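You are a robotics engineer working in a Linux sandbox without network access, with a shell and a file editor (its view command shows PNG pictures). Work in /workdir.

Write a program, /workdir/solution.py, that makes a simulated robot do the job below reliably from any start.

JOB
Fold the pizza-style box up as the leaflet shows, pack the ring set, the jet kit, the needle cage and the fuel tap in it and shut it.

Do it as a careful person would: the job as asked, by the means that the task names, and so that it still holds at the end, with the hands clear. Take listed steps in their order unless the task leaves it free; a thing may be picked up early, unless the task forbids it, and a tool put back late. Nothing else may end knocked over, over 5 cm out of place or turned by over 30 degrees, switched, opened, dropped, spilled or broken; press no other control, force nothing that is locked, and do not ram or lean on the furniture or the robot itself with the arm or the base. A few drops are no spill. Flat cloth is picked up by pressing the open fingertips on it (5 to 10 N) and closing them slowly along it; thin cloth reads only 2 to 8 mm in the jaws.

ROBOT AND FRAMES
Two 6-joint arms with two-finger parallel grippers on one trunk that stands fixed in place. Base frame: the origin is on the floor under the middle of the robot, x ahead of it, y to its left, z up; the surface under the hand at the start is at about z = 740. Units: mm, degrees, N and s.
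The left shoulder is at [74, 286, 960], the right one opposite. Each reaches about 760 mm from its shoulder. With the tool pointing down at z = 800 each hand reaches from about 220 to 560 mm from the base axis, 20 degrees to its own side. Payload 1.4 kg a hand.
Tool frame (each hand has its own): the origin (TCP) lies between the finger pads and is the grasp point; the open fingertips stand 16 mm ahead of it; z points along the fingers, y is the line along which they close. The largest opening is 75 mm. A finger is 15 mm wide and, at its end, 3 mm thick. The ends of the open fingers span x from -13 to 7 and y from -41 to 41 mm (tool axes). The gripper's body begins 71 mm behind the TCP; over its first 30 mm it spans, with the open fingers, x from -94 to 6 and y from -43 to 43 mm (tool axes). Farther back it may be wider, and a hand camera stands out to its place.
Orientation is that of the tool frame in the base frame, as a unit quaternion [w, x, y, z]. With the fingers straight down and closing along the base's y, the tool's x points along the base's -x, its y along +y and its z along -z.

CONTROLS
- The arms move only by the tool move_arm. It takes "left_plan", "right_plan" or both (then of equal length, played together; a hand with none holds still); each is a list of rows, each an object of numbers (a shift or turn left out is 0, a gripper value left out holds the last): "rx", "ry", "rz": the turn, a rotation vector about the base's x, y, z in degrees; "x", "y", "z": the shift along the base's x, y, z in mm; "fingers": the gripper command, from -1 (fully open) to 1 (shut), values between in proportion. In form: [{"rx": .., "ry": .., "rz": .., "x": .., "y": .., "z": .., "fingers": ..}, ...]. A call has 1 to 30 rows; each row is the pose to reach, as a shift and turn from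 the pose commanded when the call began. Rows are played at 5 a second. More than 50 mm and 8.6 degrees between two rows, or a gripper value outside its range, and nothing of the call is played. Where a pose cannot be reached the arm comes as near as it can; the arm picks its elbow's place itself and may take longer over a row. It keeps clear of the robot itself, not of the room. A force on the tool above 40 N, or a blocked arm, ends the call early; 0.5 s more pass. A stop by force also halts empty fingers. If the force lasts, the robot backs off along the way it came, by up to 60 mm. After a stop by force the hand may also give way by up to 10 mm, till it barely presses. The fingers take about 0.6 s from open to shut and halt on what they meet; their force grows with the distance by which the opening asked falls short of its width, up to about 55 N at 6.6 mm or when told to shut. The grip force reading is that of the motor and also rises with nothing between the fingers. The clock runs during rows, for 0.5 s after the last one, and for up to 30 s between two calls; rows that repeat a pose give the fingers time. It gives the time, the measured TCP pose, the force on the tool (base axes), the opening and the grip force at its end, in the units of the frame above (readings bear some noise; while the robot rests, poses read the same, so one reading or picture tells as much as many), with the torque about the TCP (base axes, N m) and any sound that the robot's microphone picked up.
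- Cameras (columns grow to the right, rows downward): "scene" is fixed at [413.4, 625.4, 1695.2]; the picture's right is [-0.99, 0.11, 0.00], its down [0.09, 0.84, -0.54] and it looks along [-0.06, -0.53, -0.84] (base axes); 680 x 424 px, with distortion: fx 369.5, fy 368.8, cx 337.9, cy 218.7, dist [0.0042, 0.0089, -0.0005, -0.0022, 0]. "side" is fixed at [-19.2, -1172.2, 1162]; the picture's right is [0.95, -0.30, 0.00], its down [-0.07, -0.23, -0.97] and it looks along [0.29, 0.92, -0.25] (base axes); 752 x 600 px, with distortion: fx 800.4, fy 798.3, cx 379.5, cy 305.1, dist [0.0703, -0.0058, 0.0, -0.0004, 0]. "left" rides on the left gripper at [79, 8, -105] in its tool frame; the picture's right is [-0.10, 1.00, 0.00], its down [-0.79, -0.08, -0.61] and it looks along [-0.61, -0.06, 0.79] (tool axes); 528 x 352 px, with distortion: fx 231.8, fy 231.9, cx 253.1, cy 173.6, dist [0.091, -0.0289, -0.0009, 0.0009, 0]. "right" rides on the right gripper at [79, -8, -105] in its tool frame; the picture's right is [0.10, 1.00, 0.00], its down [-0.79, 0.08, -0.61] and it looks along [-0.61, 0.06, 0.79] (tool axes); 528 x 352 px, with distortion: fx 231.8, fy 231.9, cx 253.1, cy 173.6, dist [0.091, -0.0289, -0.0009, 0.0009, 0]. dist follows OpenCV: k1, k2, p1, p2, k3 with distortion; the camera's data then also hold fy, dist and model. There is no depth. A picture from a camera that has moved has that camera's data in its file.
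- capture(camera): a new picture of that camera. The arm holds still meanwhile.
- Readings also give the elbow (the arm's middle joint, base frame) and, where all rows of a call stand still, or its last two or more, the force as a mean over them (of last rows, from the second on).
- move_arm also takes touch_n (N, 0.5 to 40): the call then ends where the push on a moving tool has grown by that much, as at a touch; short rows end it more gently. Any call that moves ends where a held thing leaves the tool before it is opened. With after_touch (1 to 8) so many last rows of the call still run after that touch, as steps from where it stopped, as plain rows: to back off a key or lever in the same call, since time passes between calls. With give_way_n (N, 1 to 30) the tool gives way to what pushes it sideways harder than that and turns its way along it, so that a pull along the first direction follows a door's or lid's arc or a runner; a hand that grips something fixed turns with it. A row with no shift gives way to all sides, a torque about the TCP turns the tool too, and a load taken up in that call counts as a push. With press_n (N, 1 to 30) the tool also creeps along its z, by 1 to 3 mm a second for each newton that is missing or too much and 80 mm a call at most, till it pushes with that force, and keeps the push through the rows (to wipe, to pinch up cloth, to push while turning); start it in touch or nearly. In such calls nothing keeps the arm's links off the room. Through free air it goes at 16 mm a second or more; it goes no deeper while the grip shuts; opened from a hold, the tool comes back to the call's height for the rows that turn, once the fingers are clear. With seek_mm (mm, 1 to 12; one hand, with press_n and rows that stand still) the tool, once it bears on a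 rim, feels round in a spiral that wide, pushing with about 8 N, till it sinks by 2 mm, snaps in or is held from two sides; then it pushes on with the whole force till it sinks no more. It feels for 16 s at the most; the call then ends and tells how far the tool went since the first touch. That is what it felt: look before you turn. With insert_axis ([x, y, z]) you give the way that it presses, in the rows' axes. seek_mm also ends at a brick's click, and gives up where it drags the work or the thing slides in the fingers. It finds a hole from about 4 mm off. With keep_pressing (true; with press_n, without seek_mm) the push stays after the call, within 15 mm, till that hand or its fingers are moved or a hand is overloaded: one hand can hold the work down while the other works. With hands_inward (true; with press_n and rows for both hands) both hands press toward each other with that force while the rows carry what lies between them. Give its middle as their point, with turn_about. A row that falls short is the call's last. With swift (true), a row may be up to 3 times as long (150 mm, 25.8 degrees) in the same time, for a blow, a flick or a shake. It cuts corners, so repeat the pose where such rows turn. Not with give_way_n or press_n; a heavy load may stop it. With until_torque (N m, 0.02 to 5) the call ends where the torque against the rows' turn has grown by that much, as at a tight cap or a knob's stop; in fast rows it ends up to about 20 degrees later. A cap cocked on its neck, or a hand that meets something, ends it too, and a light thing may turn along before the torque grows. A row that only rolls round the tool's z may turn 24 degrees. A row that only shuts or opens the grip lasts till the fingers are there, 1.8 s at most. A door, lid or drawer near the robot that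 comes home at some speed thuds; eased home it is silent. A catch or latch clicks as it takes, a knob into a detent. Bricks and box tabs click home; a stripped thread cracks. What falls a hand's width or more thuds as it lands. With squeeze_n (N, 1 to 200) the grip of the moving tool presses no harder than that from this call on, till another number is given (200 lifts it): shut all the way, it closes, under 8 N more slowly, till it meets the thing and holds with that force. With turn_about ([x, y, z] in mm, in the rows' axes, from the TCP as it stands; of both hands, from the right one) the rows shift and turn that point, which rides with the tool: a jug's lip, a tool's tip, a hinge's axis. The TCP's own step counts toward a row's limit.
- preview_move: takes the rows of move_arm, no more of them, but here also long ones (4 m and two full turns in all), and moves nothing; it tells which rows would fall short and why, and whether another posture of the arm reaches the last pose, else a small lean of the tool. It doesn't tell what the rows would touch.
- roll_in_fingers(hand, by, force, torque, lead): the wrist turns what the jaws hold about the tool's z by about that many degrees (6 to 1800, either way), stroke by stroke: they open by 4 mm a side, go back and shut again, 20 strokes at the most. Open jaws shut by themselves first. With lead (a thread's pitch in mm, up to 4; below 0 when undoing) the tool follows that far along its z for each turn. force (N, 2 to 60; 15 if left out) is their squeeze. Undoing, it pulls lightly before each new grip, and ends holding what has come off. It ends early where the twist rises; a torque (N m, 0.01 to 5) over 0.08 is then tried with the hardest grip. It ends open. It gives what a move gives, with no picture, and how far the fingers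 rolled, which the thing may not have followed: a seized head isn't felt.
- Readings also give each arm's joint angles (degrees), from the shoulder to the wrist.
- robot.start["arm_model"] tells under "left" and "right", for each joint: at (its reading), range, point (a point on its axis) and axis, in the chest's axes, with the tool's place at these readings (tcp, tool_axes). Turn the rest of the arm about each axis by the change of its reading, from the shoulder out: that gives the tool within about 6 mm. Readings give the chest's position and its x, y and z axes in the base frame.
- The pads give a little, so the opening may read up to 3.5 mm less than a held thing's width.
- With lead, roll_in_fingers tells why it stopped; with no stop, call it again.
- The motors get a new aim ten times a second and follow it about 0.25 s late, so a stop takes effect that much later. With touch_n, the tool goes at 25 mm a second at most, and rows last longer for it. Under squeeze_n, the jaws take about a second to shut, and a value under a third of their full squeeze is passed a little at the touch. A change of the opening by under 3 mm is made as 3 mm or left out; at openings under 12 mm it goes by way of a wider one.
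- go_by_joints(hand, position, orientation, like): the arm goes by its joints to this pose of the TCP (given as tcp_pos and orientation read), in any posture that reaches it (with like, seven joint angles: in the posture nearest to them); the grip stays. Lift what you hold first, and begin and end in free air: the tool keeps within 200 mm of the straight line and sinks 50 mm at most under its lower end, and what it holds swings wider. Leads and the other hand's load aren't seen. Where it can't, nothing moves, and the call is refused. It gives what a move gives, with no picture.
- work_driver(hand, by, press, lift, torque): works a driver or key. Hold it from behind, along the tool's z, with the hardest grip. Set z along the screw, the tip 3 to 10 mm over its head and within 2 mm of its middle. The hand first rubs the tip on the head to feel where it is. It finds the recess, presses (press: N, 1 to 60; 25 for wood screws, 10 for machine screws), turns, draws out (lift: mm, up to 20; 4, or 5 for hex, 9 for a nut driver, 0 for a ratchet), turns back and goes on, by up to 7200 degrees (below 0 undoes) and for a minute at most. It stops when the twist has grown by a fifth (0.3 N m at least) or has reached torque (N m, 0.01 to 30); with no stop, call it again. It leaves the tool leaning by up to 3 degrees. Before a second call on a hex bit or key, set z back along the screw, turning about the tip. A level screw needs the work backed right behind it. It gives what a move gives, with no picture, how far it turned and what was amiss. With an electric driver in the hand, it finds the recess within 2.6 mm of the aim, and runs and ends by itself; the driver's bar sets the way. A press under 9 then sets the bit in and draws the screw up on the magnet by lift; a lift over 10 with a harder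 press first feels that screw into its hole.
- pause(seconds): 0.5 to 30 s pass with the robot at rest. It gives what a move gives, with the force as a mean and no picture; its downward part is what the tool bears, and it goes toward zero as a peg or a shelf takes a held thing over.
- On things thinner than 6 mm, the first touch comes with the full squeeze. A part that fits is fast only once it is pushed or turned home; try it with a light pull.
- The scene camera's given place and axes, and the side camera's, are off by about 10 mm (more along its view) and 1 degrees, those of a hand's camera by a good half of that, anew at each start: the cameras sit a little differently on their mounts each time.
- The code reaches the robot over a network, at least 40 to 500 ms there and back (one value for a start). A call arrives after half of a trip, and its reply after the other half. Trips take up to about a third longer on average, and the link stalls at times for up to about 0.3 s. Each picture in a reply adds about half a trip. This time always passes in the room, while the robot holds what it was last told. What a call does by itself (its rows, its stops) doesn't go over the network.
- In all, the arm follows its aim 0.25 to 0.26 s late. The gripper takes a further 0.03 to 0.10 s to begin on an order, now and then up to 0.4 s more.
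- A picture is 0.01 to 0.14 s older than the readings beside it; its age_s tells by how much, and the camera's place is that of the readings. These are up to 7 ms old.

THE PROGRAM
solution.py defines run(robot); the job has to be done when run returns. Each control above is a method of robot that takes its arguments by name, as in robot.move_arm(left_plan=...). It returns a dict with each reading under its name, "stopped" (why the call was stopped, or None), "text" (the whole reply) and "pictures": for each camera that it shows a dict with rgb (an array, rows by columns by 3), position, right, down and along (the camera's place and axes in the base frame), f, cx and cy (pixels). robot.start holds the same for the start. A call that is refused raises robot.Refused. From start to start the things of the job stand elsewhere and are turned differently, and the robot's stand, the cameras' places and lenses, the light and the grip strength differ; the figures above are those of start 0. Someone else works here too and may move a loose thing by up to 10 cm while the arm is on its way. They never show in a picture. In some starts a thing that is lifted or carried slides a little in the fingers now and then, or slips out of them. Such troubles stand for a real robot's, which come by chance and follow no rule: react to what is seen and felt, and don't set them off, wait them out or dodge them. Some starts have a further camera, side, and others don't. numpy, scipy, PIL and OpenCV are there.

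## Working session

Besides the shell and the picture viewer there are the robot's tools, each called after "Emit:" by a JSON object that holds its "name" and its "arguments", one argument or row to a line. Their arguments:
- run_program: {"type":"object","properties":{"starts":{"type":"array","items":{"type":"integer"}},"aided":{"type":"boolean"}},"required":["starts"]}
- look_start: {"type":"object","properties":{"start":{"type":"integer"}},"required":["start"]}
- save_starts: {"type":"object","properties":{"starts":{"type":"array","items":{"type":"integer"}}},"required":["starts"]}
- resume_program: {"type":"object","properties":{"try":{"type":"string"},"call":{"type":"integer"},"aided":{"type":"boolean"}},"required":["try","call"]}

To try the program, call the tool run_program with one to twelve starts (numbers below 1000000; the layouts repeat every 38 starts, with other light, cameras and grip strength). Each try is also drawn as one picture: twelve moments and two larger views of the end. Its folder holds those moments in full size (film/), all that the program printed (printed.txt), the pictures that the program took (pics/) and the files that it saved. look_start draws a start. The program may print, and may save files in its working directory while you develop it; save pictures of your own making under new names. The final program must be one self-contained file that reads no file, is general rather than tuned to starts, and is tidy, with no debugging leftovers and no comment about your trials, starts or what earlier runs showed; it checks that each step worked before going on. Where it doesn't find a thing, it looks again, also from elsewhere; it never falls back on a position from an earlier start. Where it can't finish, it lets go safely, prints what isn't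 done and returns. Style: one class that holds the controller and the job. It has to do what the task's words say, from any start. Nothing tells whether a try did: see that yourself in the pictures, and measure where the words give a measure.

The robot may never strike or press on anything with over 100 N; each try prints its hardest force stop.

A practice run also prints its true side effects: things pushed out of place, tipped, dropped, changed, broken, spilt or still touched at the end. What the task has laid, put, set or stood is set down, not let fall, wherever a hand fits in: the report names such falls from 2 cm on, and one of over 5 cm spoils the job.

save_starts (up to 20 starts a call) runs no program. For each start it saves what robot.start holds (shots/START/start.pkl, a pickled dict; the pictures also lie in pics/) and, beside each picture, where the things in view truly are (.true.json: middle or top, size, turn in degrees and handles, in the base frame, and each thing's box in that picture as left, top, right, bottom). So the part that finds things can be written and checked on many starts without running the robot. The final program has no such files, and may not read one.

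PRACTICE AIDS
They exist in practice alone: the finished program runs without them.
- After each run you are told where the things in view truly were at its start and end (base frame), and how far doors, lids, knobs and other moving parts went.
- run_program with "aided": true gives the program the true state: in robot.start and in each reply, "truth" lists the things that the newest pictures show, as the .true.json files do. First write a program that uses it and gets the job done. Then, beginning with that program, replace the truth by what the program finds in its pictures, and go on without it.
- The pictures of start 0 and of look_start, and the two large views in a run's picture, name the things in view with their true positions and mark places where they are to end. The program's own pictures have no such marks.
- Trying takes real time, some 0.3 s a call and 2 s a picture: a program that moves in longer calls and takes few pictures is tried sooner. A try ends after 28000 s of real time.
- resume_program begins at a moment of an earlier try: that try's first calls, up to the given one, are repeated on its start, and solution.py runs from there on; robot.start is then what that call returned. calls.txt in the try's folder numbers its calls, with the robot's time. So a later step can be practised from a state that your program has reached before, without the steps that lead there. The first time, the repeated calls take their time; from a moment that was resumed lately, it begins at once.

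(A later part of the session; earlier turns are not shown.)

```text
truly, parts that move: pizza-style box left side turns from 90 (shut) to 0 (open) degrees: 0 at the start, 0 to 137.4 on the way, 89.1 at the end; pizza-style box front wall turns from 90 (shut) to 0 (open) degrees: -0 at the start, -0.2 to 92.3 on the way, 89.4 at the end; pizza-style box left front ear turns from 90 (shut) to 0 (open) degrees: -0 at the start, -5.3 to 143 on the way, 89.6 at the end; pizza-style box wall top turns from 90 (shut) to 0 (open) degrees: -0 at the start, -0 to 89.8 on the way, 88 at the end; pizza-style box inner wall turns from 90 (shut) to 0 (open) degrees: 0 at the start, 0 to 124.4 on the way, 91.1 at the end; pizza-style box right side turns from 90 (shut) to 0 (open) degrees: 0 at the start, 0 to 131.6 on the way, 89.2 at the end; pizza-style box back wall turns from 90 (shut) to 0 (open) degrees: -0 at the start, -0.4 to 90.5 on the way, 31.7 at the end; pizza-style box left back ear turns from 90 (shut) to 0 (open) degrees: 0 at the start, -5.3 to 165.6 on the way, 90.2 at the end

start 86: the program ran to its end; ended at 822 s after 386 calls; force stops 1, the hardest at 40 N; side effects: none; picture: runs/077_start86/film.png
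truly, at the start (base frame, mm): pizza-style box middle [413.0, 180.0, 741.0], turned 17.0 degrees; ring set middle [240.0, 0.0, 749.0], turned 167.0 degrees; pizza-style box inside top [412.0, 181.0, 743.0], turned 17.0 degrees; jet kit middle [347.0, -179.0, 750.0], turned -165.0 degrees; needle cage middle [428.0, -259.0, 750.0], turned -121.0 degrees; fuel tap middle [352.0, -63.0, 750.0], turned 169.0 degrees; pizza-style box left side middle [306.0, 147.0, 741.0], turned to 0.0 degrees (shut 90.0, open 0.0); pizza-style box left front ear middle [341.0, 35.0, 741.0], turned to -0.0 degrees (shut 90.0, open 0.0); pizza-style box left back ear middle [272.0, 257.0, 741.0], turned to 0.0 degrees (shut 90.0, open 0.0); pizza-style box front wall middle [447.0, 69.0, 741.0], turned to -0.0 degrees (shut 90.0, open 0.0); pizza-style box wall top middle [455.0, 42.0, 741.0], turned to -0.0 degrees (shut 90.0, open 0.0); pizza-style box back wall middle [378.0, 291.0, 741.0], turned to -0.0 degrees (shut 90.0, open 0.0); pizza-style box inner wall middle [464.0, 16.0, 741.0], turned to 0.0 degrees (shut 90.0, open 0.0); pizza-style box right side middle [519.0, 213.0, 741.0], turned to 0.0 degrees (shut 90.0, open 0.0); pizza-style box right front ear middle [553.0, 100.0, 741.0], turned to -0.0 degrees (shut 90.0, open 0.0); pizza-style box left lid wing middle [248.0, 370.0, 741.0], turned to 0.0 degrees (shut 90.0, open 0.0)
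truly, at the end (base frame, mm): pizza-style box middle [373.0, 8.0, 741.0], turned -7.0 degrees; ring set middle [337.0, -35.0, 752.0], turned 83.0 degrees; pizza-style box inside top [373.0, 9.0, 743.0], turned -7.0 degrees; jet kit middle [342.0, 41.0, 753.0], turned -97.0 degrees; needle cage middle [406.0, -36.0, 753.0], turned -97.0 degrees; fuel tap middle [411.0, 29.0, 753.0], turned -98.0 degrees; pizza-style box left back ear middle [325.0, 103.0, 766.0], turned to 89.4 degrees (shut 90.0, open 0.0); pizza-style box back wall middle [384.0, 100.0, 766.0], turned to 87.2 degrees (shut 90.0, open 0.0); pizza-style box wall top middle [362.0, -80.0, 791.0], turned to 88.5 degrees (shut 90.0, open 0.0); pizza-style box front wall middle [362.0, -83.0, 766.0], turned to 89.4 degrees (shut 90.0, open 0.0); pizza-style box left front ear middle [305.0, -73.0, 766.0], turned to 89.6 degrees (shut 90.0, open 0.0); pizza-style box lid flap middle [363.0, -72.0, 777.0], turned to 88.7 degrees (shut 90.0, open 0.0); pizza-style box inner wall middle [363.0, -76.0, 767.0], turned to 90.6 degrees (shut 90.0, open 0.0); pizza-style box right back ear middle [442.0, 88.0, 766.0], turned to 89.4 degrees (shut 90.0, open 0.0); pizza-style box right front ear middle [419.0, -87.0, 766.0], turned to 89.6 degrees (shut 90.0, open 0.0); pizza-style box left lid wing middle [291.0, 21.0, 775.0], turned to 88.5 degrees (shut 90.0, open 0.0)
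truly, parts that move: pizza-style box left side turns from 90 (shut) to 0 (open) degrees: 0 at the start, 0 to 135.9 on the way, 89.6 at the end; pizza-style box left front ear turns from 90 (shut) to 0 (open) degrees: -0 at the start, -1.7 to 142.7 on the way, 89.6 at the end; pizza-style box left back ear turns from 90 (shut) to 0 (open) degrees: 0 at the start, -1.7 to 164.7 on the way, 89.4 at the end; pizza-style box front wall turns from 90 (shut) to 0 (open) degrees: -0 at the start, -0.2 to 91.4 on the way, 89.4 at the end; pizza-style box wall top turns from 90 (shut) to 0 (open) degrees: -0 at the start, -0.1 to 90 on the way, 88.5 at the end; pizza-style box back wall turns from 90 (shut) to 0 (open) degrees: -0 at the start, -1.1 to 90.6 on the way, 87.2 at the end; pizza-style box inner wall turns from 90 (shut) to 0 (open) degrees: 0 at the start, -0.1 to 125.4 on the way, 90.6 at the end; pizza-style box right side turns from 90 (shut) to 0 (open) degrees: 0 at the start, 0 to 137.7 on the way, 89.6 at the end

start 106: the program ran to its end; ended at 880 s after 412 calls; force stops 1, the hardest at 40 N; side effects: none; picture: runs/077_start106/film.png
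truly, at the start (base frame, mm): pizza-style box middle [430.0, 302.0, 741.0], turned -38.0 degrees; ring set middle [414.0, -66.0, 749.0], turned 65.0 degrees; pizza-style box inside top [432.0, 303.0, 743.0], turned -38.0 degrees; jet kit middle [441.0, -193.0, 750.0], turned -136.0 degrees; needle cage middle [506.0, -18.0, 750.0], turned 1.0 degrees; fuel tap middle [252.0, -172.0, 750.0], turned -22.0 degrees; pizza-style box inner wall middle [326.0, 166.0, 741.0], turned to 0.0 degrees (shut 90.0, open 0.0); pizza-style box wall top middle [343.0, 188.0, 741.0], turned to -0.0 degrees (shut 90.0, open 0.0); pizza-style box front wall middle [360.0, 210.0, 741.0], turned to -0.0 degrees (shut 90.0, open 0.0); pizza-style box left front ear middle [271.0, 276.0, 741.0], turned to -0.0 degrees (shut 90.0, open 0.0); pizza-style box right front ear middle [447.0, 141.0, 741.0], turned to -0.0 degrees (shut 90.0, open 0.0); pizza-style box left side middle [342.0, 370.0, 741.0], turned to 0.0 degrees (shut 90.0, open 0.0); pizza-style box right side middle [519.0, 234.0, 741.0], turned to 0.0 degrees (shut 90.0, open 0.0); pizza-style box back wall middle [501.0, 394.0, 741.0], turned to -0.0 degrees (shut 90.0, open 0.0); pizza-style box left back ear middle [413.0, 461.0, 741.0], turned to 0.0 degrees (shut 90.0, open 0.0); pizza-style box right back ear middle [589.0, 326.0, 741.0], turned to 0.0 degrees (shut 90.0, open 0.0)
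truly, at the end (base frame, mm): pizza-style box middle [389.0, -3.0, 741.0], turned -10.0 degrees; ring set middle [352.0, -33.0, 752.0], turned 79.0 degrees; pizza-style box inside top [389.0, -1.0, 743.0], turned -10.0 degrees; jet kit middle [360.0, 35.0, 753.0], turned -100.0 degrees; needle cage middle [415.0, -51.0, 753.0], turned 81.0 degrees; fuel tap middle [427.0, 23.0, 753.0], turned -100.0 degrees; pizza-style box left back ear middle [345.0, 94.0, 766.0], turned to 89.4 degrees (shut 90.0, open 0.0); pizza-style box back wall middle [404.0, 89.0, 766.0], turned to 87.0 degrees (shut 90.0, open 0.0); pizza-style box wall top middle [374.0, -90.0, 791.0], turned to 88.6 degrees (shut 90.0, open 0.0); pizza-style box front wall middle [373.0, -93.0, 766.0], turned to 89.4 degrees (shut 90.0, open 0.0); pizza-style box lid flap middle [375.0, -82.0, 787.0], turned to 90.3 degrees (shut 90.0, open 0.0); pizza-style box left front ear middle [317.0, -80.0, 766.0], turned to 89.6 degrees (shut 90.0, open 0.0); pizza-style box inner wall middle [374.0, -86.0, 767.0], turned to 90.6 degrees (shut 90.0, open 0.0); pizza-style box right front ear middle [430.0, -100.0, 766.0], turned to 89.6 degrees (shut 90.0, open 0.0); pizza-style box right back ear middle [462.0, 74.0, 766.0], turned to 89.4 degrees (shut 90.0, open 0.0); pizza-style box left lid wing middle [308.0, 14.0, 780.0], turned to 87.8 degrees (shut 90.0, open 0.0)
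truly, parts that move: pizza-style box inner wall turns from 90 (shut) to 0 (open) degrees: 0 at the start, 0 to 124.2 on the way, 90.6 at the end; pizza-style box wall top turns from 90 (shut) to 0 (open) degrees: -0 at the start, -0.1 to 90.2 on the way, 88.6 at the end; pizza-style box front wall turns from 90 (shut) to 0 (open) degrees: -0 at the start, -0.2 to 90.7 on the way, 89.4 at the end; pizza-style box left front ear turns from 90 (shut) to 0 (open) degrees: -0 at the start, -10.3 to 142.4 on the way, 89.6 at the end; pizza-style box right front ear turns from 90 (shut) to 0 (open) degrees: -0 at the start, -1.7 to 142.2 on the way, 89.6 at the end; pizza-style box left side turns from 90 (shut) to 0 (open) degrees: 0 at the start, 0 to 139.7 on the way, 89.6 at the end; pizza-style box right side turns from 90 (shut) to 0 (open) degrees: 0 at the start, 0 to 130.7 on the way, 89.6 at the end; pizza-style box back wall turns from 90 (shut) to 0 (open) degrees: -0 at the start, -1.3 to 90.6 on the way, 87 at the end

start 91: the program ran to its end; ended at 1034 s after 469 calls; force stops 1, the hardest at 40 N; side effects: none; picture: runs/077_start91/film.png
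truly, at the start (base frame, mm): pizza-style box middle [545.0, 153.0, 741.0], turned 25.0 degrees; ring set middle [615.0, -118.0, 749.0], turned -4.0 degrees; pizza-style box inside top [544.0, 154.0, 743.0], turned 25.0 degrees; jet kit middle [454.0, -241.0, 750.0], turned -73.0 degrees; needle cage middle [433.0, -134.0, 750.0], turned 39.0 degrees; fuel tap middle [559.0, -221.0, 750.0], turned -25.0 degrees; pizza-style box left back ear middle [395.0, 210.0, 741.0], turned to 0.0 degrees (shut 90.0, open 0.0); pizza-style box left side middle [445.0, 105.0, 741.0], turned to 0.0 degrees (shut 90.0, open 0.0); pizza-style box left lid wing middle [355.0, 318.0, 741.0], turned to 0.0 degrees (shut 90.0, open 0.0); pizza-style box left front ear middle [495.0, -1.0, 741.0], turned to -0.0 degrees (shut 90.0, open 0.0); pizza-style box back wall middle [495.0, 258.0, 741.0], turned to -0.0 degrees (shut 90.0, open 0.0); pizza-style box lid middle [448.0, 358.0, 741.0], turned to -0.0 degrees (shut 90.0, open 0.0); pizza-style box front wall middle [595.0, 48.0, 741.0], turned to -0.0 degrees (shut 90.0, open 0.0); pizza-style box wall top middle [607.0, 22.0, 741.0], turned to -0.0 degrees (shut 90.0, open 0.0); pizza-style box inner wall middle [619.0, -2.0, 741.0], turned to 0.0 degrees (shut 90.0, open 0.0); pizza-style box right back ear middle [596.0, 305.0, 741.0], turned to 0.0 degrees (shut 90.0, open 0.0)
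truly, at the end (base frame, mm): pizza-style box middle [438.0, -2.0, 741.0], turned -9.0 degrees; ring set middle [403.0, -34.0, 752.0], turned 81.0 degrees; pizza-style box inside top [438.0, 0.0, 743.0], turned -9.0 degrees; jet kit middle [410.0, 35.0, 753.0], turned 80.0 degrees; needle cage middle [471.0, -42.0, 753.0], turned 82.0 degrees; fuel tap middle [472.0, 20.0, 753.0], turned 81.0 degrees; pizza-style box left back ear middle [393.0, 95.0, 766.0], turned to 89.4 degrees (shut 90.0, open 0.0); pizza-style box wall top middle [425.0, -89.0, 791.0], turned to 89.3 degrees (shut 90.0, open 0.0); pizza-style box left front ear middle [368.0, -80.0, 766.0], turned to 89.6 degrees (shut 90.0, open 0.0); pizza-style box back wall middle [452.0, 90.0, 766.0], turned to 87.3 degrees (shut 90.0, open 0.0); pizza-style box front wall middle [424.0, -92.0, 766.0], turned to 89.4 degrees (shut 90.0, open 0.0); pizza-style box inner wall middle [425.0, -85.0, 766.0], turned to 89.9 degrees (shut 90.0, open 0.0); pizza-style box lid flap middle [426.0, -81.0, 775.0], turned to 88.3 degrees (shut 90.0, open 0.0); pizza-style box right front ear middle [481.0, -98.0, 766.0], turned to 89.6 degrees (shut 90.0, open 0.0); pizza-style box right back ear middle [510.0, 77.0, 766.0], turned to 89.4 degrees (shut 90.0, open 0.0); pizza-style box left lid wing middle [357.0, 14.0, 774.0], turned to 89.6 degrees (shut 90.0, open 0.0)
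truly, parts that move: pizza-style box left back ear turns from 90 (shut) to 0 (open) degrees: 0 at the start, -2.7 to 164.4 on the way, 89.4 at the end; pizza-style box left side turns from 90 (shut) to 0 (open) degrees: 0 at the start, 0 to 135.9 on the way, 89.6 at the end; pizza-style box left lid wing turns from 90 (shut) to 0 (open) degrees: 0 at the start, 0 to 163.1 on the way, 89.6 at the end; pizza-style box left front ear turns from 90 (shut) to 0 (open) degrees: -0 at the start, -2.8 to 142.7 on the way, 89.6 at the end; pizza-style box back wall turns from 90 (shut) to 0 (open) degrees: -0 at the start, -0.9 to 90.5 on the way, 87.3 at the end; pizza-style box lid turns from 90 (shut) to 0 (open) degrees: -0 at the start, -0.3 to 93.1 on the way, 91 at the end; pizza-style box front wall turns from 90 (shut) to 0 (open) degrees: -0 at the start, -0.2 to 93.5 on the way, 89.4 at the end; pizza-style box wall top turns from 90 (shut) to 0 (open) degrees: -0 at the start, -0.1 to 90.7 on the way, 89.3 at the end

start 77: the program ran to its end; ended at 958 s after 447 calls; force stops 3, the hardest at 40 N; side effects: none; picture: runs/077_start77/film.png
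truly, at the start (base frame, mm): pizza-style box middle [498.0, 191.0, 741.0], turned 9.0 degrees; ring set middle [649.0, -201.0, 749.0], turned -97.0 degrees; pizza-style box inside top [498.0, 193.0, 743.0], turned 9.0 degrees; jet kit middle [582.0, -59.0, 750.0], turned -147.0 degrees; needle cage middle [517.0, -203.0, 750.0], turned -4.0 degrees; fuel tap middle [492.0, -397.0, 750.0], turned -176.0 degrees; pizza-style box left side middle [388.0, 173.0, 741.0], turned to 0.0 degrees (shut 90.0, open 0.0); pizza-style box left front ear middle [407.0, 57.0, 741.0], turned to -0.0 degrees (shut 90.0, open 0.0); pizza-style box left back ear middle [370.0, 287.0, 741.0], turned to 0.0 degrees (shut 90.0, open 0.0); pizza-style box front wall middle [517.0, 76.0, 741.0], turned to -0.0 degrees (shut 90.0, open 0.0); pizza-style box wall top middle [521.0, 49.0, 741.0], turned to -0.0 degrees (shut 90.0, open 0.0); pizza-style box inner wall middle [526.0, 21.0, 741.0], turned to 0.0 degrees (shut 90.0, open 0.0); pizza-style box back wall middle [480.0, 306.0, 741.0], turned to -0.0 degrees (shut 90.0, open 0.0); pizza-style box left lid wing middle [361.0, 402.0, 741.0], turned to 0.0 degrees (shut 90.0, open 0.0); pizza-style box right front ear middle [627.0, 93.0, 741.0], turned to -0.0 degrees (shut 90.0, open 0.0); pizza-style box right side middle [608.0, 209.0, 741.0], turned to 0.0 degrees (shut 90.0, open 0.0)
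truly, at the end (base frame, mm): pizza-style box middle [385.0, 12.0, 741.0], turned -7.0 degrees; ring set middle [353.0, -19.0, 752.0], turned -6.0 degrees; pizza-style box inside top [385.0, 14.0, 743.0], turned -7.0 degrees; jet kit middle [353.0, 46.0, 753.0], turned -97.0 degrees; needle cage middle [420.0, -29.0, 753.0], turned 84.0 degrees; fuel tap middle [421.0, 36.0, 753.0], turned -98.0 degrees; pizza-style box left back ear middle [337.0, 107.0, 766.0], turned to 89.4 degrees (shut 90.0, open 0.0); pizza-style box wall top middle [375.0, -76.0, 791.0], turned to 80.3 degrees (shut 90.0, open 0.0); pizza-style box front wall middle [374.0, -79.0, 766.0], turned to 89.5 degrees (shut 90.0, open 0.0); pizza-style box back wall middle [396.0, 104.0, 766.0], turned to 87.3 degrees (shut 90.0, open 0.0); pizza-style box left front ear middle [318.0, -69.0, 766.0], turned to 89.6 degrees (shut 90.0, open 0.0); pizza-style box inner wall middle [375.0, -72.0, 768.0], turned to 98.8 degrees (shut 90.0, open 0.0); pizza-style box lid flap middle [376.0, -68.0, 775.0], turned to 88.3 degrees (shut 90.0, open 0.0); pizza-style box right front ear middle [432.0, -82.0, 766.0], turned to 89.6 degrees (shut 90.0, open 0.0); pizza-style box right back ear middle [454.0, 93.0, 766.0], turned to 89.4 degrees (shut 90.0, open 0.0); pizza-style box left lid wing middle [304.0, 25.0, 774.0], turned to 88.4 degrees (shut 90.0, open 0.0)
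truly, parts that move: pizza-style box left side turns from 90 (shut) to 0 (open) degrees: 0 at the start, 0 to 137.1 on the way, 89.6 at the end; pizza-style box left front ear turns from 90 (shut) to 0 (open) degrees: -0 at the start, -4.8 to 142.8 on the way, 89.6 at the end; pizza-style box left back ear turns from 90 (shut) to 0 (open) degrees: 0 at the start, -4.8 to 166.3 on the way, 89.4 at the end; pizza-style box front wall turns from 90 (shut) to 0 (open) degrees: -0 at the start, -0.2 to 91.7 on the way, 89.5 at the end; pizza-style box wall top turns from 90 (shut) to 0 (open) degrees: -0 at the start, -0.1 to 81.9 on the way, 80.3 at the end; pizza-style box inner wall turns from 90 (shut) to 0 (open) degrees: 0 at the start, -0.1 to 131 on the way, 98.8 at the end; pizza-style box back wall turns from 90 (shut) to 0 (open) degrees: -0 at the start, -1.4 to 90.5 on the way, 87.3 at the end; pizza-style box left lid wing turns from 90 (shut) to 0 (open) degrees: 0 at the start, 0 to 165.7 on the way, 88.4 at the end

start 78: the program ran to its end; ended at 981 s after 461 calls; force stops 4, the hardest at 40 N; side effects: none; picture: runs/077_start78/film.png
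truly, at the start (base frame, mm): pizza-style box middle [451.0, 95.0, 741.0], turned -21.0 degrees; ring set middle [455.0, -300.0, 749.0], turned -6.0 degrees; pizza-style box inside top [451.0, 97.0, 743.0], turned -21.0 degrees; jet kit middle [373.0, -216.0, 750.0], turned -78.0 degrees; needle cage middle [653.0, -106.0, 750.0], turned -114.0 degrees; fuel tap middle [577.0, -380.0, 750.0], turned -29.0 degrees; pizza-style box left front ear middle [305.0, 26.0, 741.0], turned to -0.0 degrees (shut 90.0, open 0.0); pizza-style box left side middle [347.0, 135.0, 741.0], turned to 0.0 degrees (shut 90.0, open 0.0); pizza-style box front wall middle [408.0, -13.0, 741.0], turned to -0.0 degrees (shut 90.0, open 0.0); pizza-style box wall top middle [398.0, -39.0, 741.0], turned to -0.0 degrees (shut 90.0, open 0.0); pizza-style box inner wall middle [388.0, -65.0, 741.0], turned to 0.0 degrees (shut 90.0, open 0.0); pizza-style box left back ear middle [389.0, 243.0, 741.0], turned to 0.0 degrees (shut 90.0, open 0.0); pizza-style box back wall middle [493.0, 203.0, 741.0], turned to -0.0 degrees (shut 90.0, open 0.0); pizza-style box right front ear middle [511.0, -55.0, 741.0], turned to -0.0 degrees (shut 90.0, open 0.0); pizza-style box right side middle [554.0, 55.0, 741.0], turned to 0.0 degrees (shut 90.0, open 0.0); pizza-style box right back ear middle [596.0, 162.0, 741.0], turned to 0.0 degrees (shut 90.0, open 0.0)
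truly, at the end (base frame, mm): pizza-style box middle [388.0, 21.0, 741.0], turned -7.0 degrees; ring set middle [353.0, -14.0, 752.0], turned -7.0 degrees; pizza-style box inside top [388.0, 23.0, 743.0], turned -7.0 degrees; jet kit middle [357.0, 56.0, 753.0], turned -97.0 degrees; needle cage middle [422.0, -21.0, 753.0], turned -98.0 degrees; fuel tap middle [423.0, 45.0, 753.0], turned 82.0 degrees; pizza-style box left back ear middle [339.0, 116.0, 766.0], turned to 89.9 degrees (shut 90.0, open 0.0); pizza-style box back wall middle [398.0, 112.0, 766.0], turned to 90.4 degrees (shut 90.0, open 0.0); pizza-style box wall top middle [377.0, -67.0, 791.0], turned to 84.3 degrees (shut 90.0, open 0.0); pizza-style box front wall middle [377.0, -70.0, 766.0], turned to 89.4 degrees (shut 90.0, open 0.0); pizza-style box left front ear middle [320.0, -60.0, 766.0], turned to 89.6 degrees (shut 90.0, open 0.0); pizza-style box inner wall middle [378.0, -63.0, 767.0], turned to 94.9 degrees (shut 90.0, open 0.0); pizza-style box right back ear middle [457.0, 102.0, 766.0], turned to 89.9 degrees (shut 90.0, open 0.0); pizza-style box lid flap middle [378.0, -60.0, 764.0], turned to 88.6 degrees (shut 90.0, open 0.0); pizza-style box right front ear middle [434.0, -73.0, 766.0], turned to 89.6 degrees (shut 90.0, open 0.0); pizza-style box left lid wing middle [306.0, 33.0, 768.0], turned to 87.9 degrees (shut 90.0, open 0.0)
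truly, parts that move: pizza-style box left front ear turns from 90 (shut) to 0 (open) degrees: -0 at the start, -1.5 to 142.4 on the way, 89.6 at the end; pizza-style box left side turns from 90 (shut) to 0 (open) degrees: 0 at the start, 0 to 135.1 on the way, 89.6 at the end; pizza-style box front wall turns from 90 (shut) to 0 (open) degrees: -0 at the start, -0.3 to 90.7 on the way, 89.4 at the end; pizza-style box wall top turns from 90 (shut) to 0 (open) degrees: -0 at the start, -0.1 to 84.9 on the way, 84.3 at the end; pizza-style box inner wall turns from 90 (shut) to 0 (open) degrees: 0 at the start, -0.3 to 125.9 on the way, 94.9 at the end; pizza-style box left back ear turns from 90 (shut) to 0 (open) degrees: 0 at the start, -1.5 to 165.3 on the way, 89.9 at the end; pizza-style box back wall turns from 90 (shut) to 0 (open) degrees: -0 at the start, -0.8 to 90.5 on the way, 90.4 at the end; pizza-style box right front ear turns from 90 (shut) to 0 (open) degrees: -0 at the start, -6.9 to 143.1 on the way, 89.6 at the end

start 76: the program ran to its end; ended at 953 s after 396 calls; force stops 2, the hardest at 40 N; side effects: none; picture: runs/077_start76/film.png
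truly, at the start (base frame, mm): pizza-style box middle [382.0, 156.0, 741.0], turned 14.0 degrees; ring set middle [478.0, -282.0, 749.0], turned 56.0 degrees; pizza-style box inside top [382.0, 158.0, 743.0], turned 14.0 degrees; jet kit middle [285.0, -356.0, 750.0], turned 175.0 degrees; needle cage middle [336.0, -114.0, 750.0], turned -149.0 degrees; fuel tap middle [522.0, -169.0, 750.0], turned 100.0 degrees; pizza-style box left side middle [274.0, 129.0, 741.0], turned to 0.0 degrees (shut 90.0, open 0.0); pizza-style box left front ear middle [303.0, 15.0, 741.0], turned to -0.0 degrees (shut 90.0, open 0.0); pizza-style box front wall middle [410.0, 43.0, 741.0], turned to -0.0 degrees (shut 90.0, open 0.0); pizza-style box wall top middle [417.0, 16.0, 741.0], turned to -0.0 degrees (shut 90.0, open 0.0); pizza-style box inner wall middle [424.0, -10.0, 741.0], turned to 0.0 degrees (shut 90.0, open 0.0); pizza-style box left back ear middle [246.0, 241.0, 741.0], turned to 0.0 degrees (shut 90.0, open 0.0); pizza-style box back wall middle [354.0, 269.0, 741.0], turned to -0.0 degrees (shut 90.0, open 0.0); pizza-style box right side middle [490.0, 183.0, 741.0], turned to 0.0 degrees (shut 90.0, open 0.0); pizza-style box right front ear middle [518.0, 69.0, 741.0], turned to -0.0 degrees (shut 90.0, open 0.0); pizza-style box right back ear middle [461.0, 295.0, 741.0], turned to 0.0 degrees (shut 90.0, open 0.0)
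truly, at the end (base frame, mm): pizza-style box middle [377.0, 16.0, 741.0], turned -7.0 degrees; ring set middle [341.0, -18.0, 752.0], turned 82.0 degrees; pizza-style box inside top [377.0, 18.0, 743.0], turned -7.0 degrees; jet kit middle [346.0, 47.0, 753.0], turned -98.0 degrees; needle cage middle [409.0, -28.0, 753.0], turned -97.0 degrees; pizza-style box left back ear middle [329.0, 111.0, 766.0], turned to 89.4 degrees (shut 90.0, open 0.0); pizza-style box back wall middle [389.0, 108.0, 766.0], turned to 87.2 degrees (shut 90.0, open 0.0); pizza-style box wall top middle [365.0, -72.0, 791.0], turned to 89.7 degrees (shut 90.0, open 0.0); pizza-style box front wall middle [365.0, -75.0, 766.0], turned to 89.4 degrees (shut 90.0, open 0.0); pizza-style box lid flap middle [366.0, -64.0, 777.0], turned to 88.6 degrees (shut 90.0, open 0.0); pizza-style box inner wall middle [366.0, -68.0, 766.0], turned to 89.4 degrees (shut 90.0, open 0.0); pizza-style box right front ear middle [422.0, -79.0, 766.0], turned to 89.6 degrees (shut 90.0, open 0.0); pizza-style box right back ear middle [447.0, 96.0, 766.0], turned to 89.4 degrees (shut 90.0, open 0.0); pizza-style box left lid wing middle [295.0, 30.0, 775.0], turned to 88.0 degrees (shut 90.0, open 0.0); pizza-style box lid middle [378.0, 23.0, 794.0], turned to 90.5 degrees (shut 90.0, open 0.0); pizza-style box left side middle [291.0, 27.0, 766.0], turned to 89.5 degrees (shut 90.0, open 0.0)
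truly, parts that move: pizza-style box left side turns from 90 (shut) to 0 (open) degrees: 0 at the start, 0 to 139.1 on the way, 89.5 at the end; pizza-style box left front ear turns from 90 (shut) to 0 (open) degrees: -0 at the start, -9.1 to 142.8 on the way, 89.6 at the end; pizza-style box front wall turns from 90 (shut) to 0 (open) degrees: -0 at the start, -0.2 to 91.7 on the way, 89.4 at the end; pizza-style box wall top turns from 90 (shut) to 0 (open) degrees: -0 at the start, -0 to 91.5 on the way, 89.7 at the end; pizza-style box inner wall turns from 90 (shut) to 0 (open) degrees: 0 at the start, 0 to 126.1 on the way, 89.4 at the end; pizza-style box left back ear turns from 90 (shut) to 0 (open) degrees: 0 at the start, -9 to 165.4 on the way, 89.4 at the end; pizza-style box back wall turns from 90 (shut) to 0 (open) degrees: -0 at the start, -0.5 to 90.6 on the way, 87.2 at the end; pizza-style box right side turns from 90 (shut) to 0 (open) degrees: 0 at the start, 0 to 138.7 on the way, 89.6 at the end

start 80: the program ran to its end; ended at 888 s after 372 calls; force stops 0; side effects: none; picture: runs/077_start80/film.png
truly, at the start (base frame, mm): pizza-style box middle [392.0, 143.0, 741.0], turned 14.0 degrees; ring set middle [315.0, -281.0, 749.0], turned 124.0 degrees; pizza-style box inside top [392.0, 144.0, 743.0], turned 14.0 degrees; jet kit middle [278.0, -382.0, 750.0], turned 86.0 degrees; needle cage middle [257.0, -86.0, 750.0], turned 60.0 degrees; fuel tap middle [525.0, -219.0, 750.0], turned -157.0 degrees; pizza-style box left front ear middle [312.0, 2.0, 741.0], turned to -0.0 degrees (shut 90.0, open 0.0); pizza-style box left side middle [284.0, 116.0, 741.0], turned to 0.0 degrees (shut 90.0, open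 0.0); pizza-style box front wall middle [420.0, 30.0, 741.0], turned to -0.0 degrees (shut 90.0, open 0.0); pizza-style box wall top middle [426.0, 3.0, 741.0], turned to -0.0 degrees (shut 90.0, open 0.0); pizza-style box inner wall middle [433.0, -24.0, 741.0], turned to 0.0 degrees (shut 90.0, open 0.0); pizza-style box left back ear middle [257.0, 229.0, 741.0], turned to 0.0 degrees (shut 90.0, open 0.0); pizza-style box back wall middle [365.0, 256.0, 741.0], turned to -0.0 degrees (shut 90.0, open 0.0); pizza-style box right front ear middle [528.0, 55.0, 741.0], turned to -0.0 degrees (shut 90.0, open 0.0); pizza-style box right side middle [500.0, 169.0, 741.0], turned to 0.0 degrees (shut 90.0, open 0.0); pizza-style box left lid wing middle [239.0, 343.0, 741.0], turned to 0.0 degrees (shut 90.0, open 0.0)
truly, at the end (base frame, mm): pizza-style box middle [377.0, 2.0, 741.0], turned -8.0 degrees; ring set middle [343.0, -31.0, 752.0], turned 82.0 degrees; pizza-style box inside top [377.0, 4.0, 743.0], turned -8.0 degrees; jet kit middle [348.0, 47.0, 753.0], turned 82.0 degrees; needle cage middle [407.0, -43.0, 753.0], turned 82.0 degrees; fuel tap middle [416.0, 27.0, 753.0], turned -99.0 degrees; pizza-style box left back ear middle [331.0, 98.0, 766.0], turned to 89.4 degrees (shut 90.0, open 0.0); pizza-style box back wall middle [391.0, 94.0, 766.0], turned to 87.3 degrees (shut 90.0, open 0.0); pizza-style box wall top middle [364.0, -86.0, 791.0], turned to 88.3 degrees (shut 90.0, open 0.0); pizza-style box front wall middle [364.0, -89.0, 766.0], turned to 89.4 degrees (shut 90.0, open 0.0); pizza-style box left front ear middle [307.0, -77.0, 766.0], turned to 89.6 degrees (shut 90.0, open 0.0); pizza-style box lid flap middle [365.0, -77.0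, 776.0], turned to 88.5 degrees (shut 90.0, open 0.0); pizza-style box inner wall middle [365.0, -82.0, 767.0], turned to 90.9 degrees (shut 90.0, open 0.0); pizza-style box right front ear middle [421.0, -94.0, 766.0], turned to 89.6 degrees (shut 90.0, open 0.0); pizza-style box right back ear middle [448.0, 81.0, 766.0], turned to 89.4 degrees (shut 90.0, open 0.0); pizza-style box left lid wing middle [296.0, 17.0, 774.0], turned to 87.8 degrees (shut 90.0, open 0.0)
truly, parts that move: pizza-style box left front ear turns from 90 (shut) to 0 (open) degrees: -0 at the start, -10.1 to 142 on the way, 89.6 at the end; pizza-style box left side turns from 90 (shut) to 0 (open) degrees: 0 at the start, 0 to 139.6 on the way, 89.6 at the end; pizza-style box front wall turns from 90 (shut) to 0 (open) degrees: -0 at the start, -0.2 to 90.9 on the way, 89.4 at the end; pizza-style box wall top turns from 90 (shut) to 0 (open) degrees: -0 at the start, -0.4 to 89.6 on the way, 88.3 at the end; pizza-style box inner wall turns from 90 (shut) to 0 (open) degrees: 0 at the start, -0.2 to 124.7 on the way, 90.9 at the end; pizza-style box left back ear turns from 90 (shut) to 0 (open) degrees: 0 at the start, -10.1 to 166 on the way, 89.4 at the end; pizza-style box back wall turns from 90 (shut) to 0 (open) degrees: -0 at the start, -0.9 to 90.5 on the way, 87.3 at the end; pizza-style box right front ear turns from 90 (shut) to 0 (open) degrees: -0 at the start, -1.1 to 143 on the way, 89.6 at the end

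start 43: the program ran to its end; ended at 1031 s after 464 calls; force stops 4, the hardest at 40 N; side effects: none; picture: runs/077_start43/film.png
truly, at the start (base frame, mm): pizza-style box middle [305.0, 200.0, 741.0], turned -12.0 degrees; ring set middle [261.0, -111.0, 749.0], turned 111.0 degrees; pizza-style box inside top [305.0, 202.0, 743.0], turned -12.0 degrees; jet kit middle [442.0, -54.0, 750.0], turned 36.0 degrees; needle cage middle [375.0, -289.0, 750.0], turned 151.0 degrees; fuel tap middle [399.0, -158.0, 750.0], turned -6.0 degrees; pizza-style box front wall middle [281.0, 86.0, 741.0], turned to -0.0 degrees (shut 90.0, open 0.0); pizza-style box wall top middle [275.0, 59.0, 741.0], turned to -0.0 degrees (shut 90.0, open 0.0); pizza-style box inner wall middle [270.0, 32.0, 741.0], turned to 0.0 degrees (shut 90.0, open 0.0); pizza-style box right front ear middle [389.0, 62.0, 741.0], turned to -0.0 degrees (shut 90.0, open 0.0); pizza-style box right side middle [413.0, 177.0, 741.0], turned to 0.0 degrees (shut 90.0, open 0.0); pizza-style box left front ear middle [172.0, 108.0, 741.0], turned to -0.0 degrees (shut 90.0, open 0.0); pizza-style box left side middle [196.0, 223.0, 741.0], turned to 0.0 degrees (shut 90.0, open 0.0); pizza-style box back wall middle [328.0, 314.0, 741.0], turned to -0.0 degrees (shut 90.0, open 0.0); pizza-style box right back ear middle [437.0, 291.0, 741.0], turned to 0.0 degrees (shut 90.0, open 0.0); pizza-style box left back ear middle [220.0, 336.0, 741.0], turned to 0.0 degrees (shut 90.0, open 0.0)
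truly, at the end (base frame, mm): pizza-style box middle [378.0, 13.0, 741.0], turned -7.0 degrees; ring set middle [343.0, -19.0, 752.0], turned 83.0 degrees; pizza-style box inside top [378.0, 15.0, 743.0], turned -7.0 degrees; jet kit middle [348.0, 47.0, 753.0], turned 83.0 degrees; needle cage middle [409.0, -34.0, 753.0], turned -97.0 degrees; fuel tap middle [416.0, 41.0, 753.0], turned 82.0 degrees; pizza-style box left back ear middle [330.0, 108.0, 766.0], turned to 89.9 degrees (shut 90.0, open 0.0); pizza-style box back wall middle [390.0, 105.0, 766.0], turned to 89.0 degrees (shut 90.0, open 0.0); pizza-style box wall top middle [367.0, -74.0, 791.0], turned to 89.0 degrees (shut 90.0, open 0.0); pizza-style box front wall middle [367.0, -78.0, 766.0], turned to 89.4 degrees (shut 90.0, open 0.0); pizza-style box left front ear middle [310.0, -67.0, 766.0], turned to 89.6 degrees (shut 90.0, open 0.0); pizza-style box right back ear middle [448.0, 94.0, 766.0], turned to 89.5 degrees (shut 90.0, open 0.0); pizza-style box inner wall middle [368.0, -71.0, 766.0], turned to 90.2 degrees (shut 90.0, open 0.0); pizza-style box lid flap middle [368.0, -67.0, 769.0], turned to 88.5 degrees (shut 90.0, open 0.0); pizza-style box right front ear middle [424.0, -81.0, 766.0], turned to 89.6 degrees (shut 90.0, open 0.0); pizza-style box left lid wing middle [296.0, 26.0, 771.0], turned to 87.8 degrees (shut 90.0, open 0.0)
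truly, parts that move: pizza-style box front wall turns from 90 (shut) to 0 (open) degrees: -0 at the start, -0.2 to 92.8 on the way, 89.4 at the end; pizza-style box wall top turns from 90 (shut) to 0 (open) degrees: -0 at the start, -0.1 to 90.5 on the way, 89 at the end; pizza-style box inner wall turns from 90 (shut) to 0 (open) degrees: 0 at the start, -0.1 to 125 on the way, 90.2 at the end; pizza-style box right front ear turns from 90 (shut) to 0 (open) degrees: -0 at the start, -11 to 142.7 on the way, 89.6 at the end; pizza-style box right side turns from 90 (shut) to 0 (open) degrees: 0 at the start, 0 to 140.1 on the way, 89.6 at the end; pizza-style box left front ear turns from 90 (shut) to 0 (open) degrees: -0 at the start, -4.7 to 143 on the way, 89.6 at the end; pizza-style box left side turns from 90 (shut) to 0 (open) degrees: 0 at the start, 0 to 136.9 on the way, 89.6 at the end; pizza-style box back wall turns from 90 (shut) to 0 (open) degrees: -0 at the start, -0.6 to 90.6 on the way, 89 at the end

start 51: the program ran to its end; ended at 817 s after 361 calls; force stops 5, the hardest at 40 N; side effects: none; picture: runs/077_start51/film.png
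truly, at the start (base frame, mm): pizza-style box middle [330.0, 135.0, 741.0], turned 14.0 degrees; ring set middle [429.0, -180.0, 749.0], turned -146.0 degrees; pizza-style box inside top [330.0, 137.0, 743.0], turned 14.0 degrees; jet kit middle [225.0, -418.0, 750.0], turned -115.0 degrees; needle cage middle [349.0, -238.0, 750.0], turned 16.0 degrees; fuel tap middle [335.0, -348.0, 750.0], turned 36.0 degrees; pizza-style box left front ear middle [250.0, -5.0, 741.0], turned to -0.0 degrees (shut 90.0, open 0.0); pizza-style box front wall middle [357.0, 22.0, 741.0], turned to -0.0 degrees (shut 90.0, open 0.0); pizza-style box wall top middle [364.0, -5.0, 741.0], turned to -0.0 degrees (shut 90.0, open 0.0); pizza-style box left side middle [222.0, 109.0, 741.0], turned to 0.0 degrees (shut 90.0, open 0.0); pizza-style box inner wall middle [370.0, -32.0, 741.0], turned to 0.0 degrees (shut 90.0, open 0.0); pizza-style box right front ear middle [465.0, 47.0, 741.0], turned to -0.0 degrees (shut 90.0, open 0.0); pizza-style box right side middle [438.0, 161.0, 741.0], turned to 0.0 degrees (shut 90.0, open 0.0); pizza-style box left back ear middle [195.0, 222.0, 741.0], turned to 0.0 degrees (shut 90.0, open 0.0); pizza-style box back wall middle [303.0, 248.0, 741.0], turned to -0.0 degrees (shut 90.0, open 0.0); pizza-style box right back ear middle [411.0, 274.0, 741.0], turned to 0.0 degrees (shut 90.0, open 0.0)
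truly, at the end (base frame, mm): pizza-style box middle [374.0, 0.0, 741.0], turned -8.0 degrees; ring set middle [357.0, -505.0, 749.0], turned 146.0 degrees; pizza-style box inside top [374.0, 2.0, 743.0], turned -8.0 degrees; jet kit middle [225.0, -418.0, 750.0], turned -115.0 degrees; needle cage middle [314.0, -429.0, 750.0], turned -27.0 degrees; fuel tap middle [410.0, 25.0, 753.0], turned 82.0 degrees; pizza-style box lid flap middle [411.0, 271.0, 885.0], turned to 63.6 degrees (shut 90.0, open 0.0); pizza-style box wall top middle [362.0, -87.0, 791.0], turned to 88.7 degrees (shut 90.0, open 0.0); pizza-style box left back ear middle [327.0, 96.0, 766.0], turned to 89.5 degrees (shut 90.0, open 0.0); pizza-style box left side middle [288.0, 12.0, 766.0], turned to 89.1 degrees (shut 90.0, open 0.0); pizza-style box right back ear middle [444.0, 80.0, 766.0], turned to 90.0 degrees (shut 90.0, open 0.0); pizza-style box right side middle [460.0, -11.0, 766.0], turned to 89.1 degrees (shut 90.0, open 0.0); pizza-style box lid middle [401.0, 203.0, 816.0], turned to 2.8 degrees (shut 90.0, open 0.0); pizza-style box back wall middle [389.0, 112.0, 754.0], turned to 31.7 degrees (shut 90.0, open 0.0); pizza-style box inner wall middle [362.0, -84.0, 767.0], turned to 90.5 degrees (shut 90.0, open 0.0); pizza-style box front wall middle [361.0, -91.0, 766.0], turned to 89.4 degrees (shut 90.0, open 0.0)
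truly, parts that move: pizza-style box left front ear turns from 90 (shut) to 0 (open) degrees: -0 at the start, -7.1 to 143.3 on the way, 89.6 at the end; pizza-style box front wall turns from 90 (shut) to 0 (open) degrees: -0 at the start, -0.2 to 93.3 on the way, 89.4 at the end; pizza-style box wall top turns from 90 (shut) to 0 (open) degrees: -0 at the start, -0 to 90.7 on the way, 88.7 at the end; pizza-style box left side turns from 90 (shut) to 0 (open) degrees: 0 at the start, 0 to 138.3 on the way, 89.1 at the end; pizza-style box inner wall turns from 90 (shut) to 0 (open) degrees: 0 at the start, 0 to 125.4 on the way, 90.5 at the end; pizza-style box right front ear turns from 90 (shut) to 0 (open) degrees: -0 at the start, -3.1 to 142.1 on the way, 89.6 at the end; pizza-style box right side turns from 90 (shut) to 0 (open) degrees: 0 at the start, 0 to 136.1 on the way, 89.1 at the end; pizza-style box left back ear turns from 90 (shut) to 0 (open) degrees: 0 at the start, -7.1 to 165.8 on the way, 89.5 at the end
```

```bash
cd /workdir; for d in runs/077_*; do echo "$d $(grep END $d/log.txt | cut -c1-60) LOST=$(grep -c LOST $d/log.txt) $(grep -E 'MARK (retire|lift_lid)' $d/log.txt | tail -1 | cut -d']' -f2) pumps=$(grep -c ' roll_over r' $d/log.txt) bear=$(grep -c ' bear r' $d/log.txt) lower=$(grep -c 'get_behind l' $d/log.txt)"; done; grep -h INBOX runs/077_*/log.txt | awk '{print $2,$4}' | sort | awk '{a[$1]=a[$1]" "$2} END{for(k in a) print k,a[k]}'
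```

```text
runs/077_start106 END ok LOST=0  LS=90 RS=90 LFE=90 RFE=90 LBE=89 RBE=89 FW=89 WT=89 IW=91 BW=87 LID=88 LW=88 RW=90 FL=90 pumps=15 bear=10 lower=2
runs/077_start41 END ok LOST=0  LS=90 RS=90 LFE=90 RFE=90 LBE=89 RBE=89 FW=89 WT=86 IW=93 BW=87 LID=91 LW=89 RW=88 FL=88 pumps=17 bear=9 lower=2
runs/077_start43 END ok LOST=0  LS=90 RS=90 LFE=90 RFE=90 LBE=90 RBE=90 FW=89 WT=89 IW=90 BW=89 LID=92 LW=88 RW=89 FL=88 pumps=13 bear=8 lower=2
runs/077_start44 END ok LOST=0  LS=90 RS=89 LFE=90 RFE=90 LBE=89 RBE=89 FW=89 WT=89 IW=90 BW=87 LID=91 LW=88 RW=90 FL=88 pumps=13 bear=11 lower=3
runs/077_start47 END FAIL find the jet kit LOST=0  LS=89 RS=89 LFE=90 RFE=90 LBE=90 RBE=89 FW=89 WT=88 IW=91 BW=90 LW=89 RW=90 FL=65 pumps=13 bear=10 lower=1
runs/077_start51 END FAIL find the jet kit LOST=1  LS=89 RS=89 LFE=90 RFE=90 LBE=90 RBE=90 FW=89 WT=89 IW=90 BW=90 LID=3 LW=88 RW=86 FL=64 pumps=17 bear=9 lower=1
runs/077_start76 END ok LOST=0  LS=89 RS=90 LFE=90 RFE=90 LBE=89 RBE=89 FW=89 WT=90 IW=89 BW=87 LID=90 LW=88 RW=88 FL=89 pumps=11 bear=12 lower=2
runs/077_start77 END ok LOST=1  LS=90 RS=90 LFE=90 RFE=90 LBE=89 RBE=89 FW=90 WT=80 IW=99 BW=87 LID=91 LW=88 RW=88 FL=88 pumps=43 bear=8 lower=2
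runs/077_start78 END ok LOST=2  LS=90 RS=90 LFE=90 RFE=90 LBE=90 RBE=90 FW=89 WT=84 IW=95 BW=90 LID=92 LW=88 RW=88 FL=89 pumps=35 bear=8 lower=2
runs/077_start80 END ok LOST=0  LS=90 RS=90 LFE=90 RFE=90 LBE=89 RBE=89 FW=89 WT=88 IW=91 BW=87 LID=91 LW=88 RW=90 FL=88 pumps=11 bear=8 lower=2
runs/077_start86 END ok LOST=0  LS=90 RS=90 LFE=90 RFE=90 LBE=89 RBE=89 FW=89 WT=88 IW=91 BW=87 LID=90 LW=88 RW=88 FL=89 pumps=13 bear=10 lower=2
runs/077_start91 END ok LOST=4  LS=90 RS=90 LFE=90 RFE=90 LBE=89 RBE=89 FW=89 WT=89 IW=90 BW=87 LID=91 LW=90 RW=90 FL=88 pumps=13 bear=11 lower=2
fuel  0.62 0.66 0.67 0.68 0.7 0.71 0.72 0.73 0.74 0.74 0.75 0.75 0.77 0.77 0.77 0.78 0.78 0.78 0.79 0.8 0.83 0.83
needle  0.49 0.5 0.5 0.5 0.5 0.5 0.51 0.51 0.51 0.52 0.52 0.52 0.53 0.54 0.54 0.54 0.55 0.55 0.55 0.57
ring  0.6 0.77 0.78 0.78 0.78 0.79 0.79 0.79 0.8 0.8 0.85 0.86 0.86 0.87 0.88 0.9 0.9 0.9 0.91 0.92
jet  0.64 0.64 0.65 0.66 0.67 0.68 0.68 0.69 0.69 0.72 0.73 0.74 0.74 0.74 0.75 0.75 0.76 0.76 0.76 0.78
```

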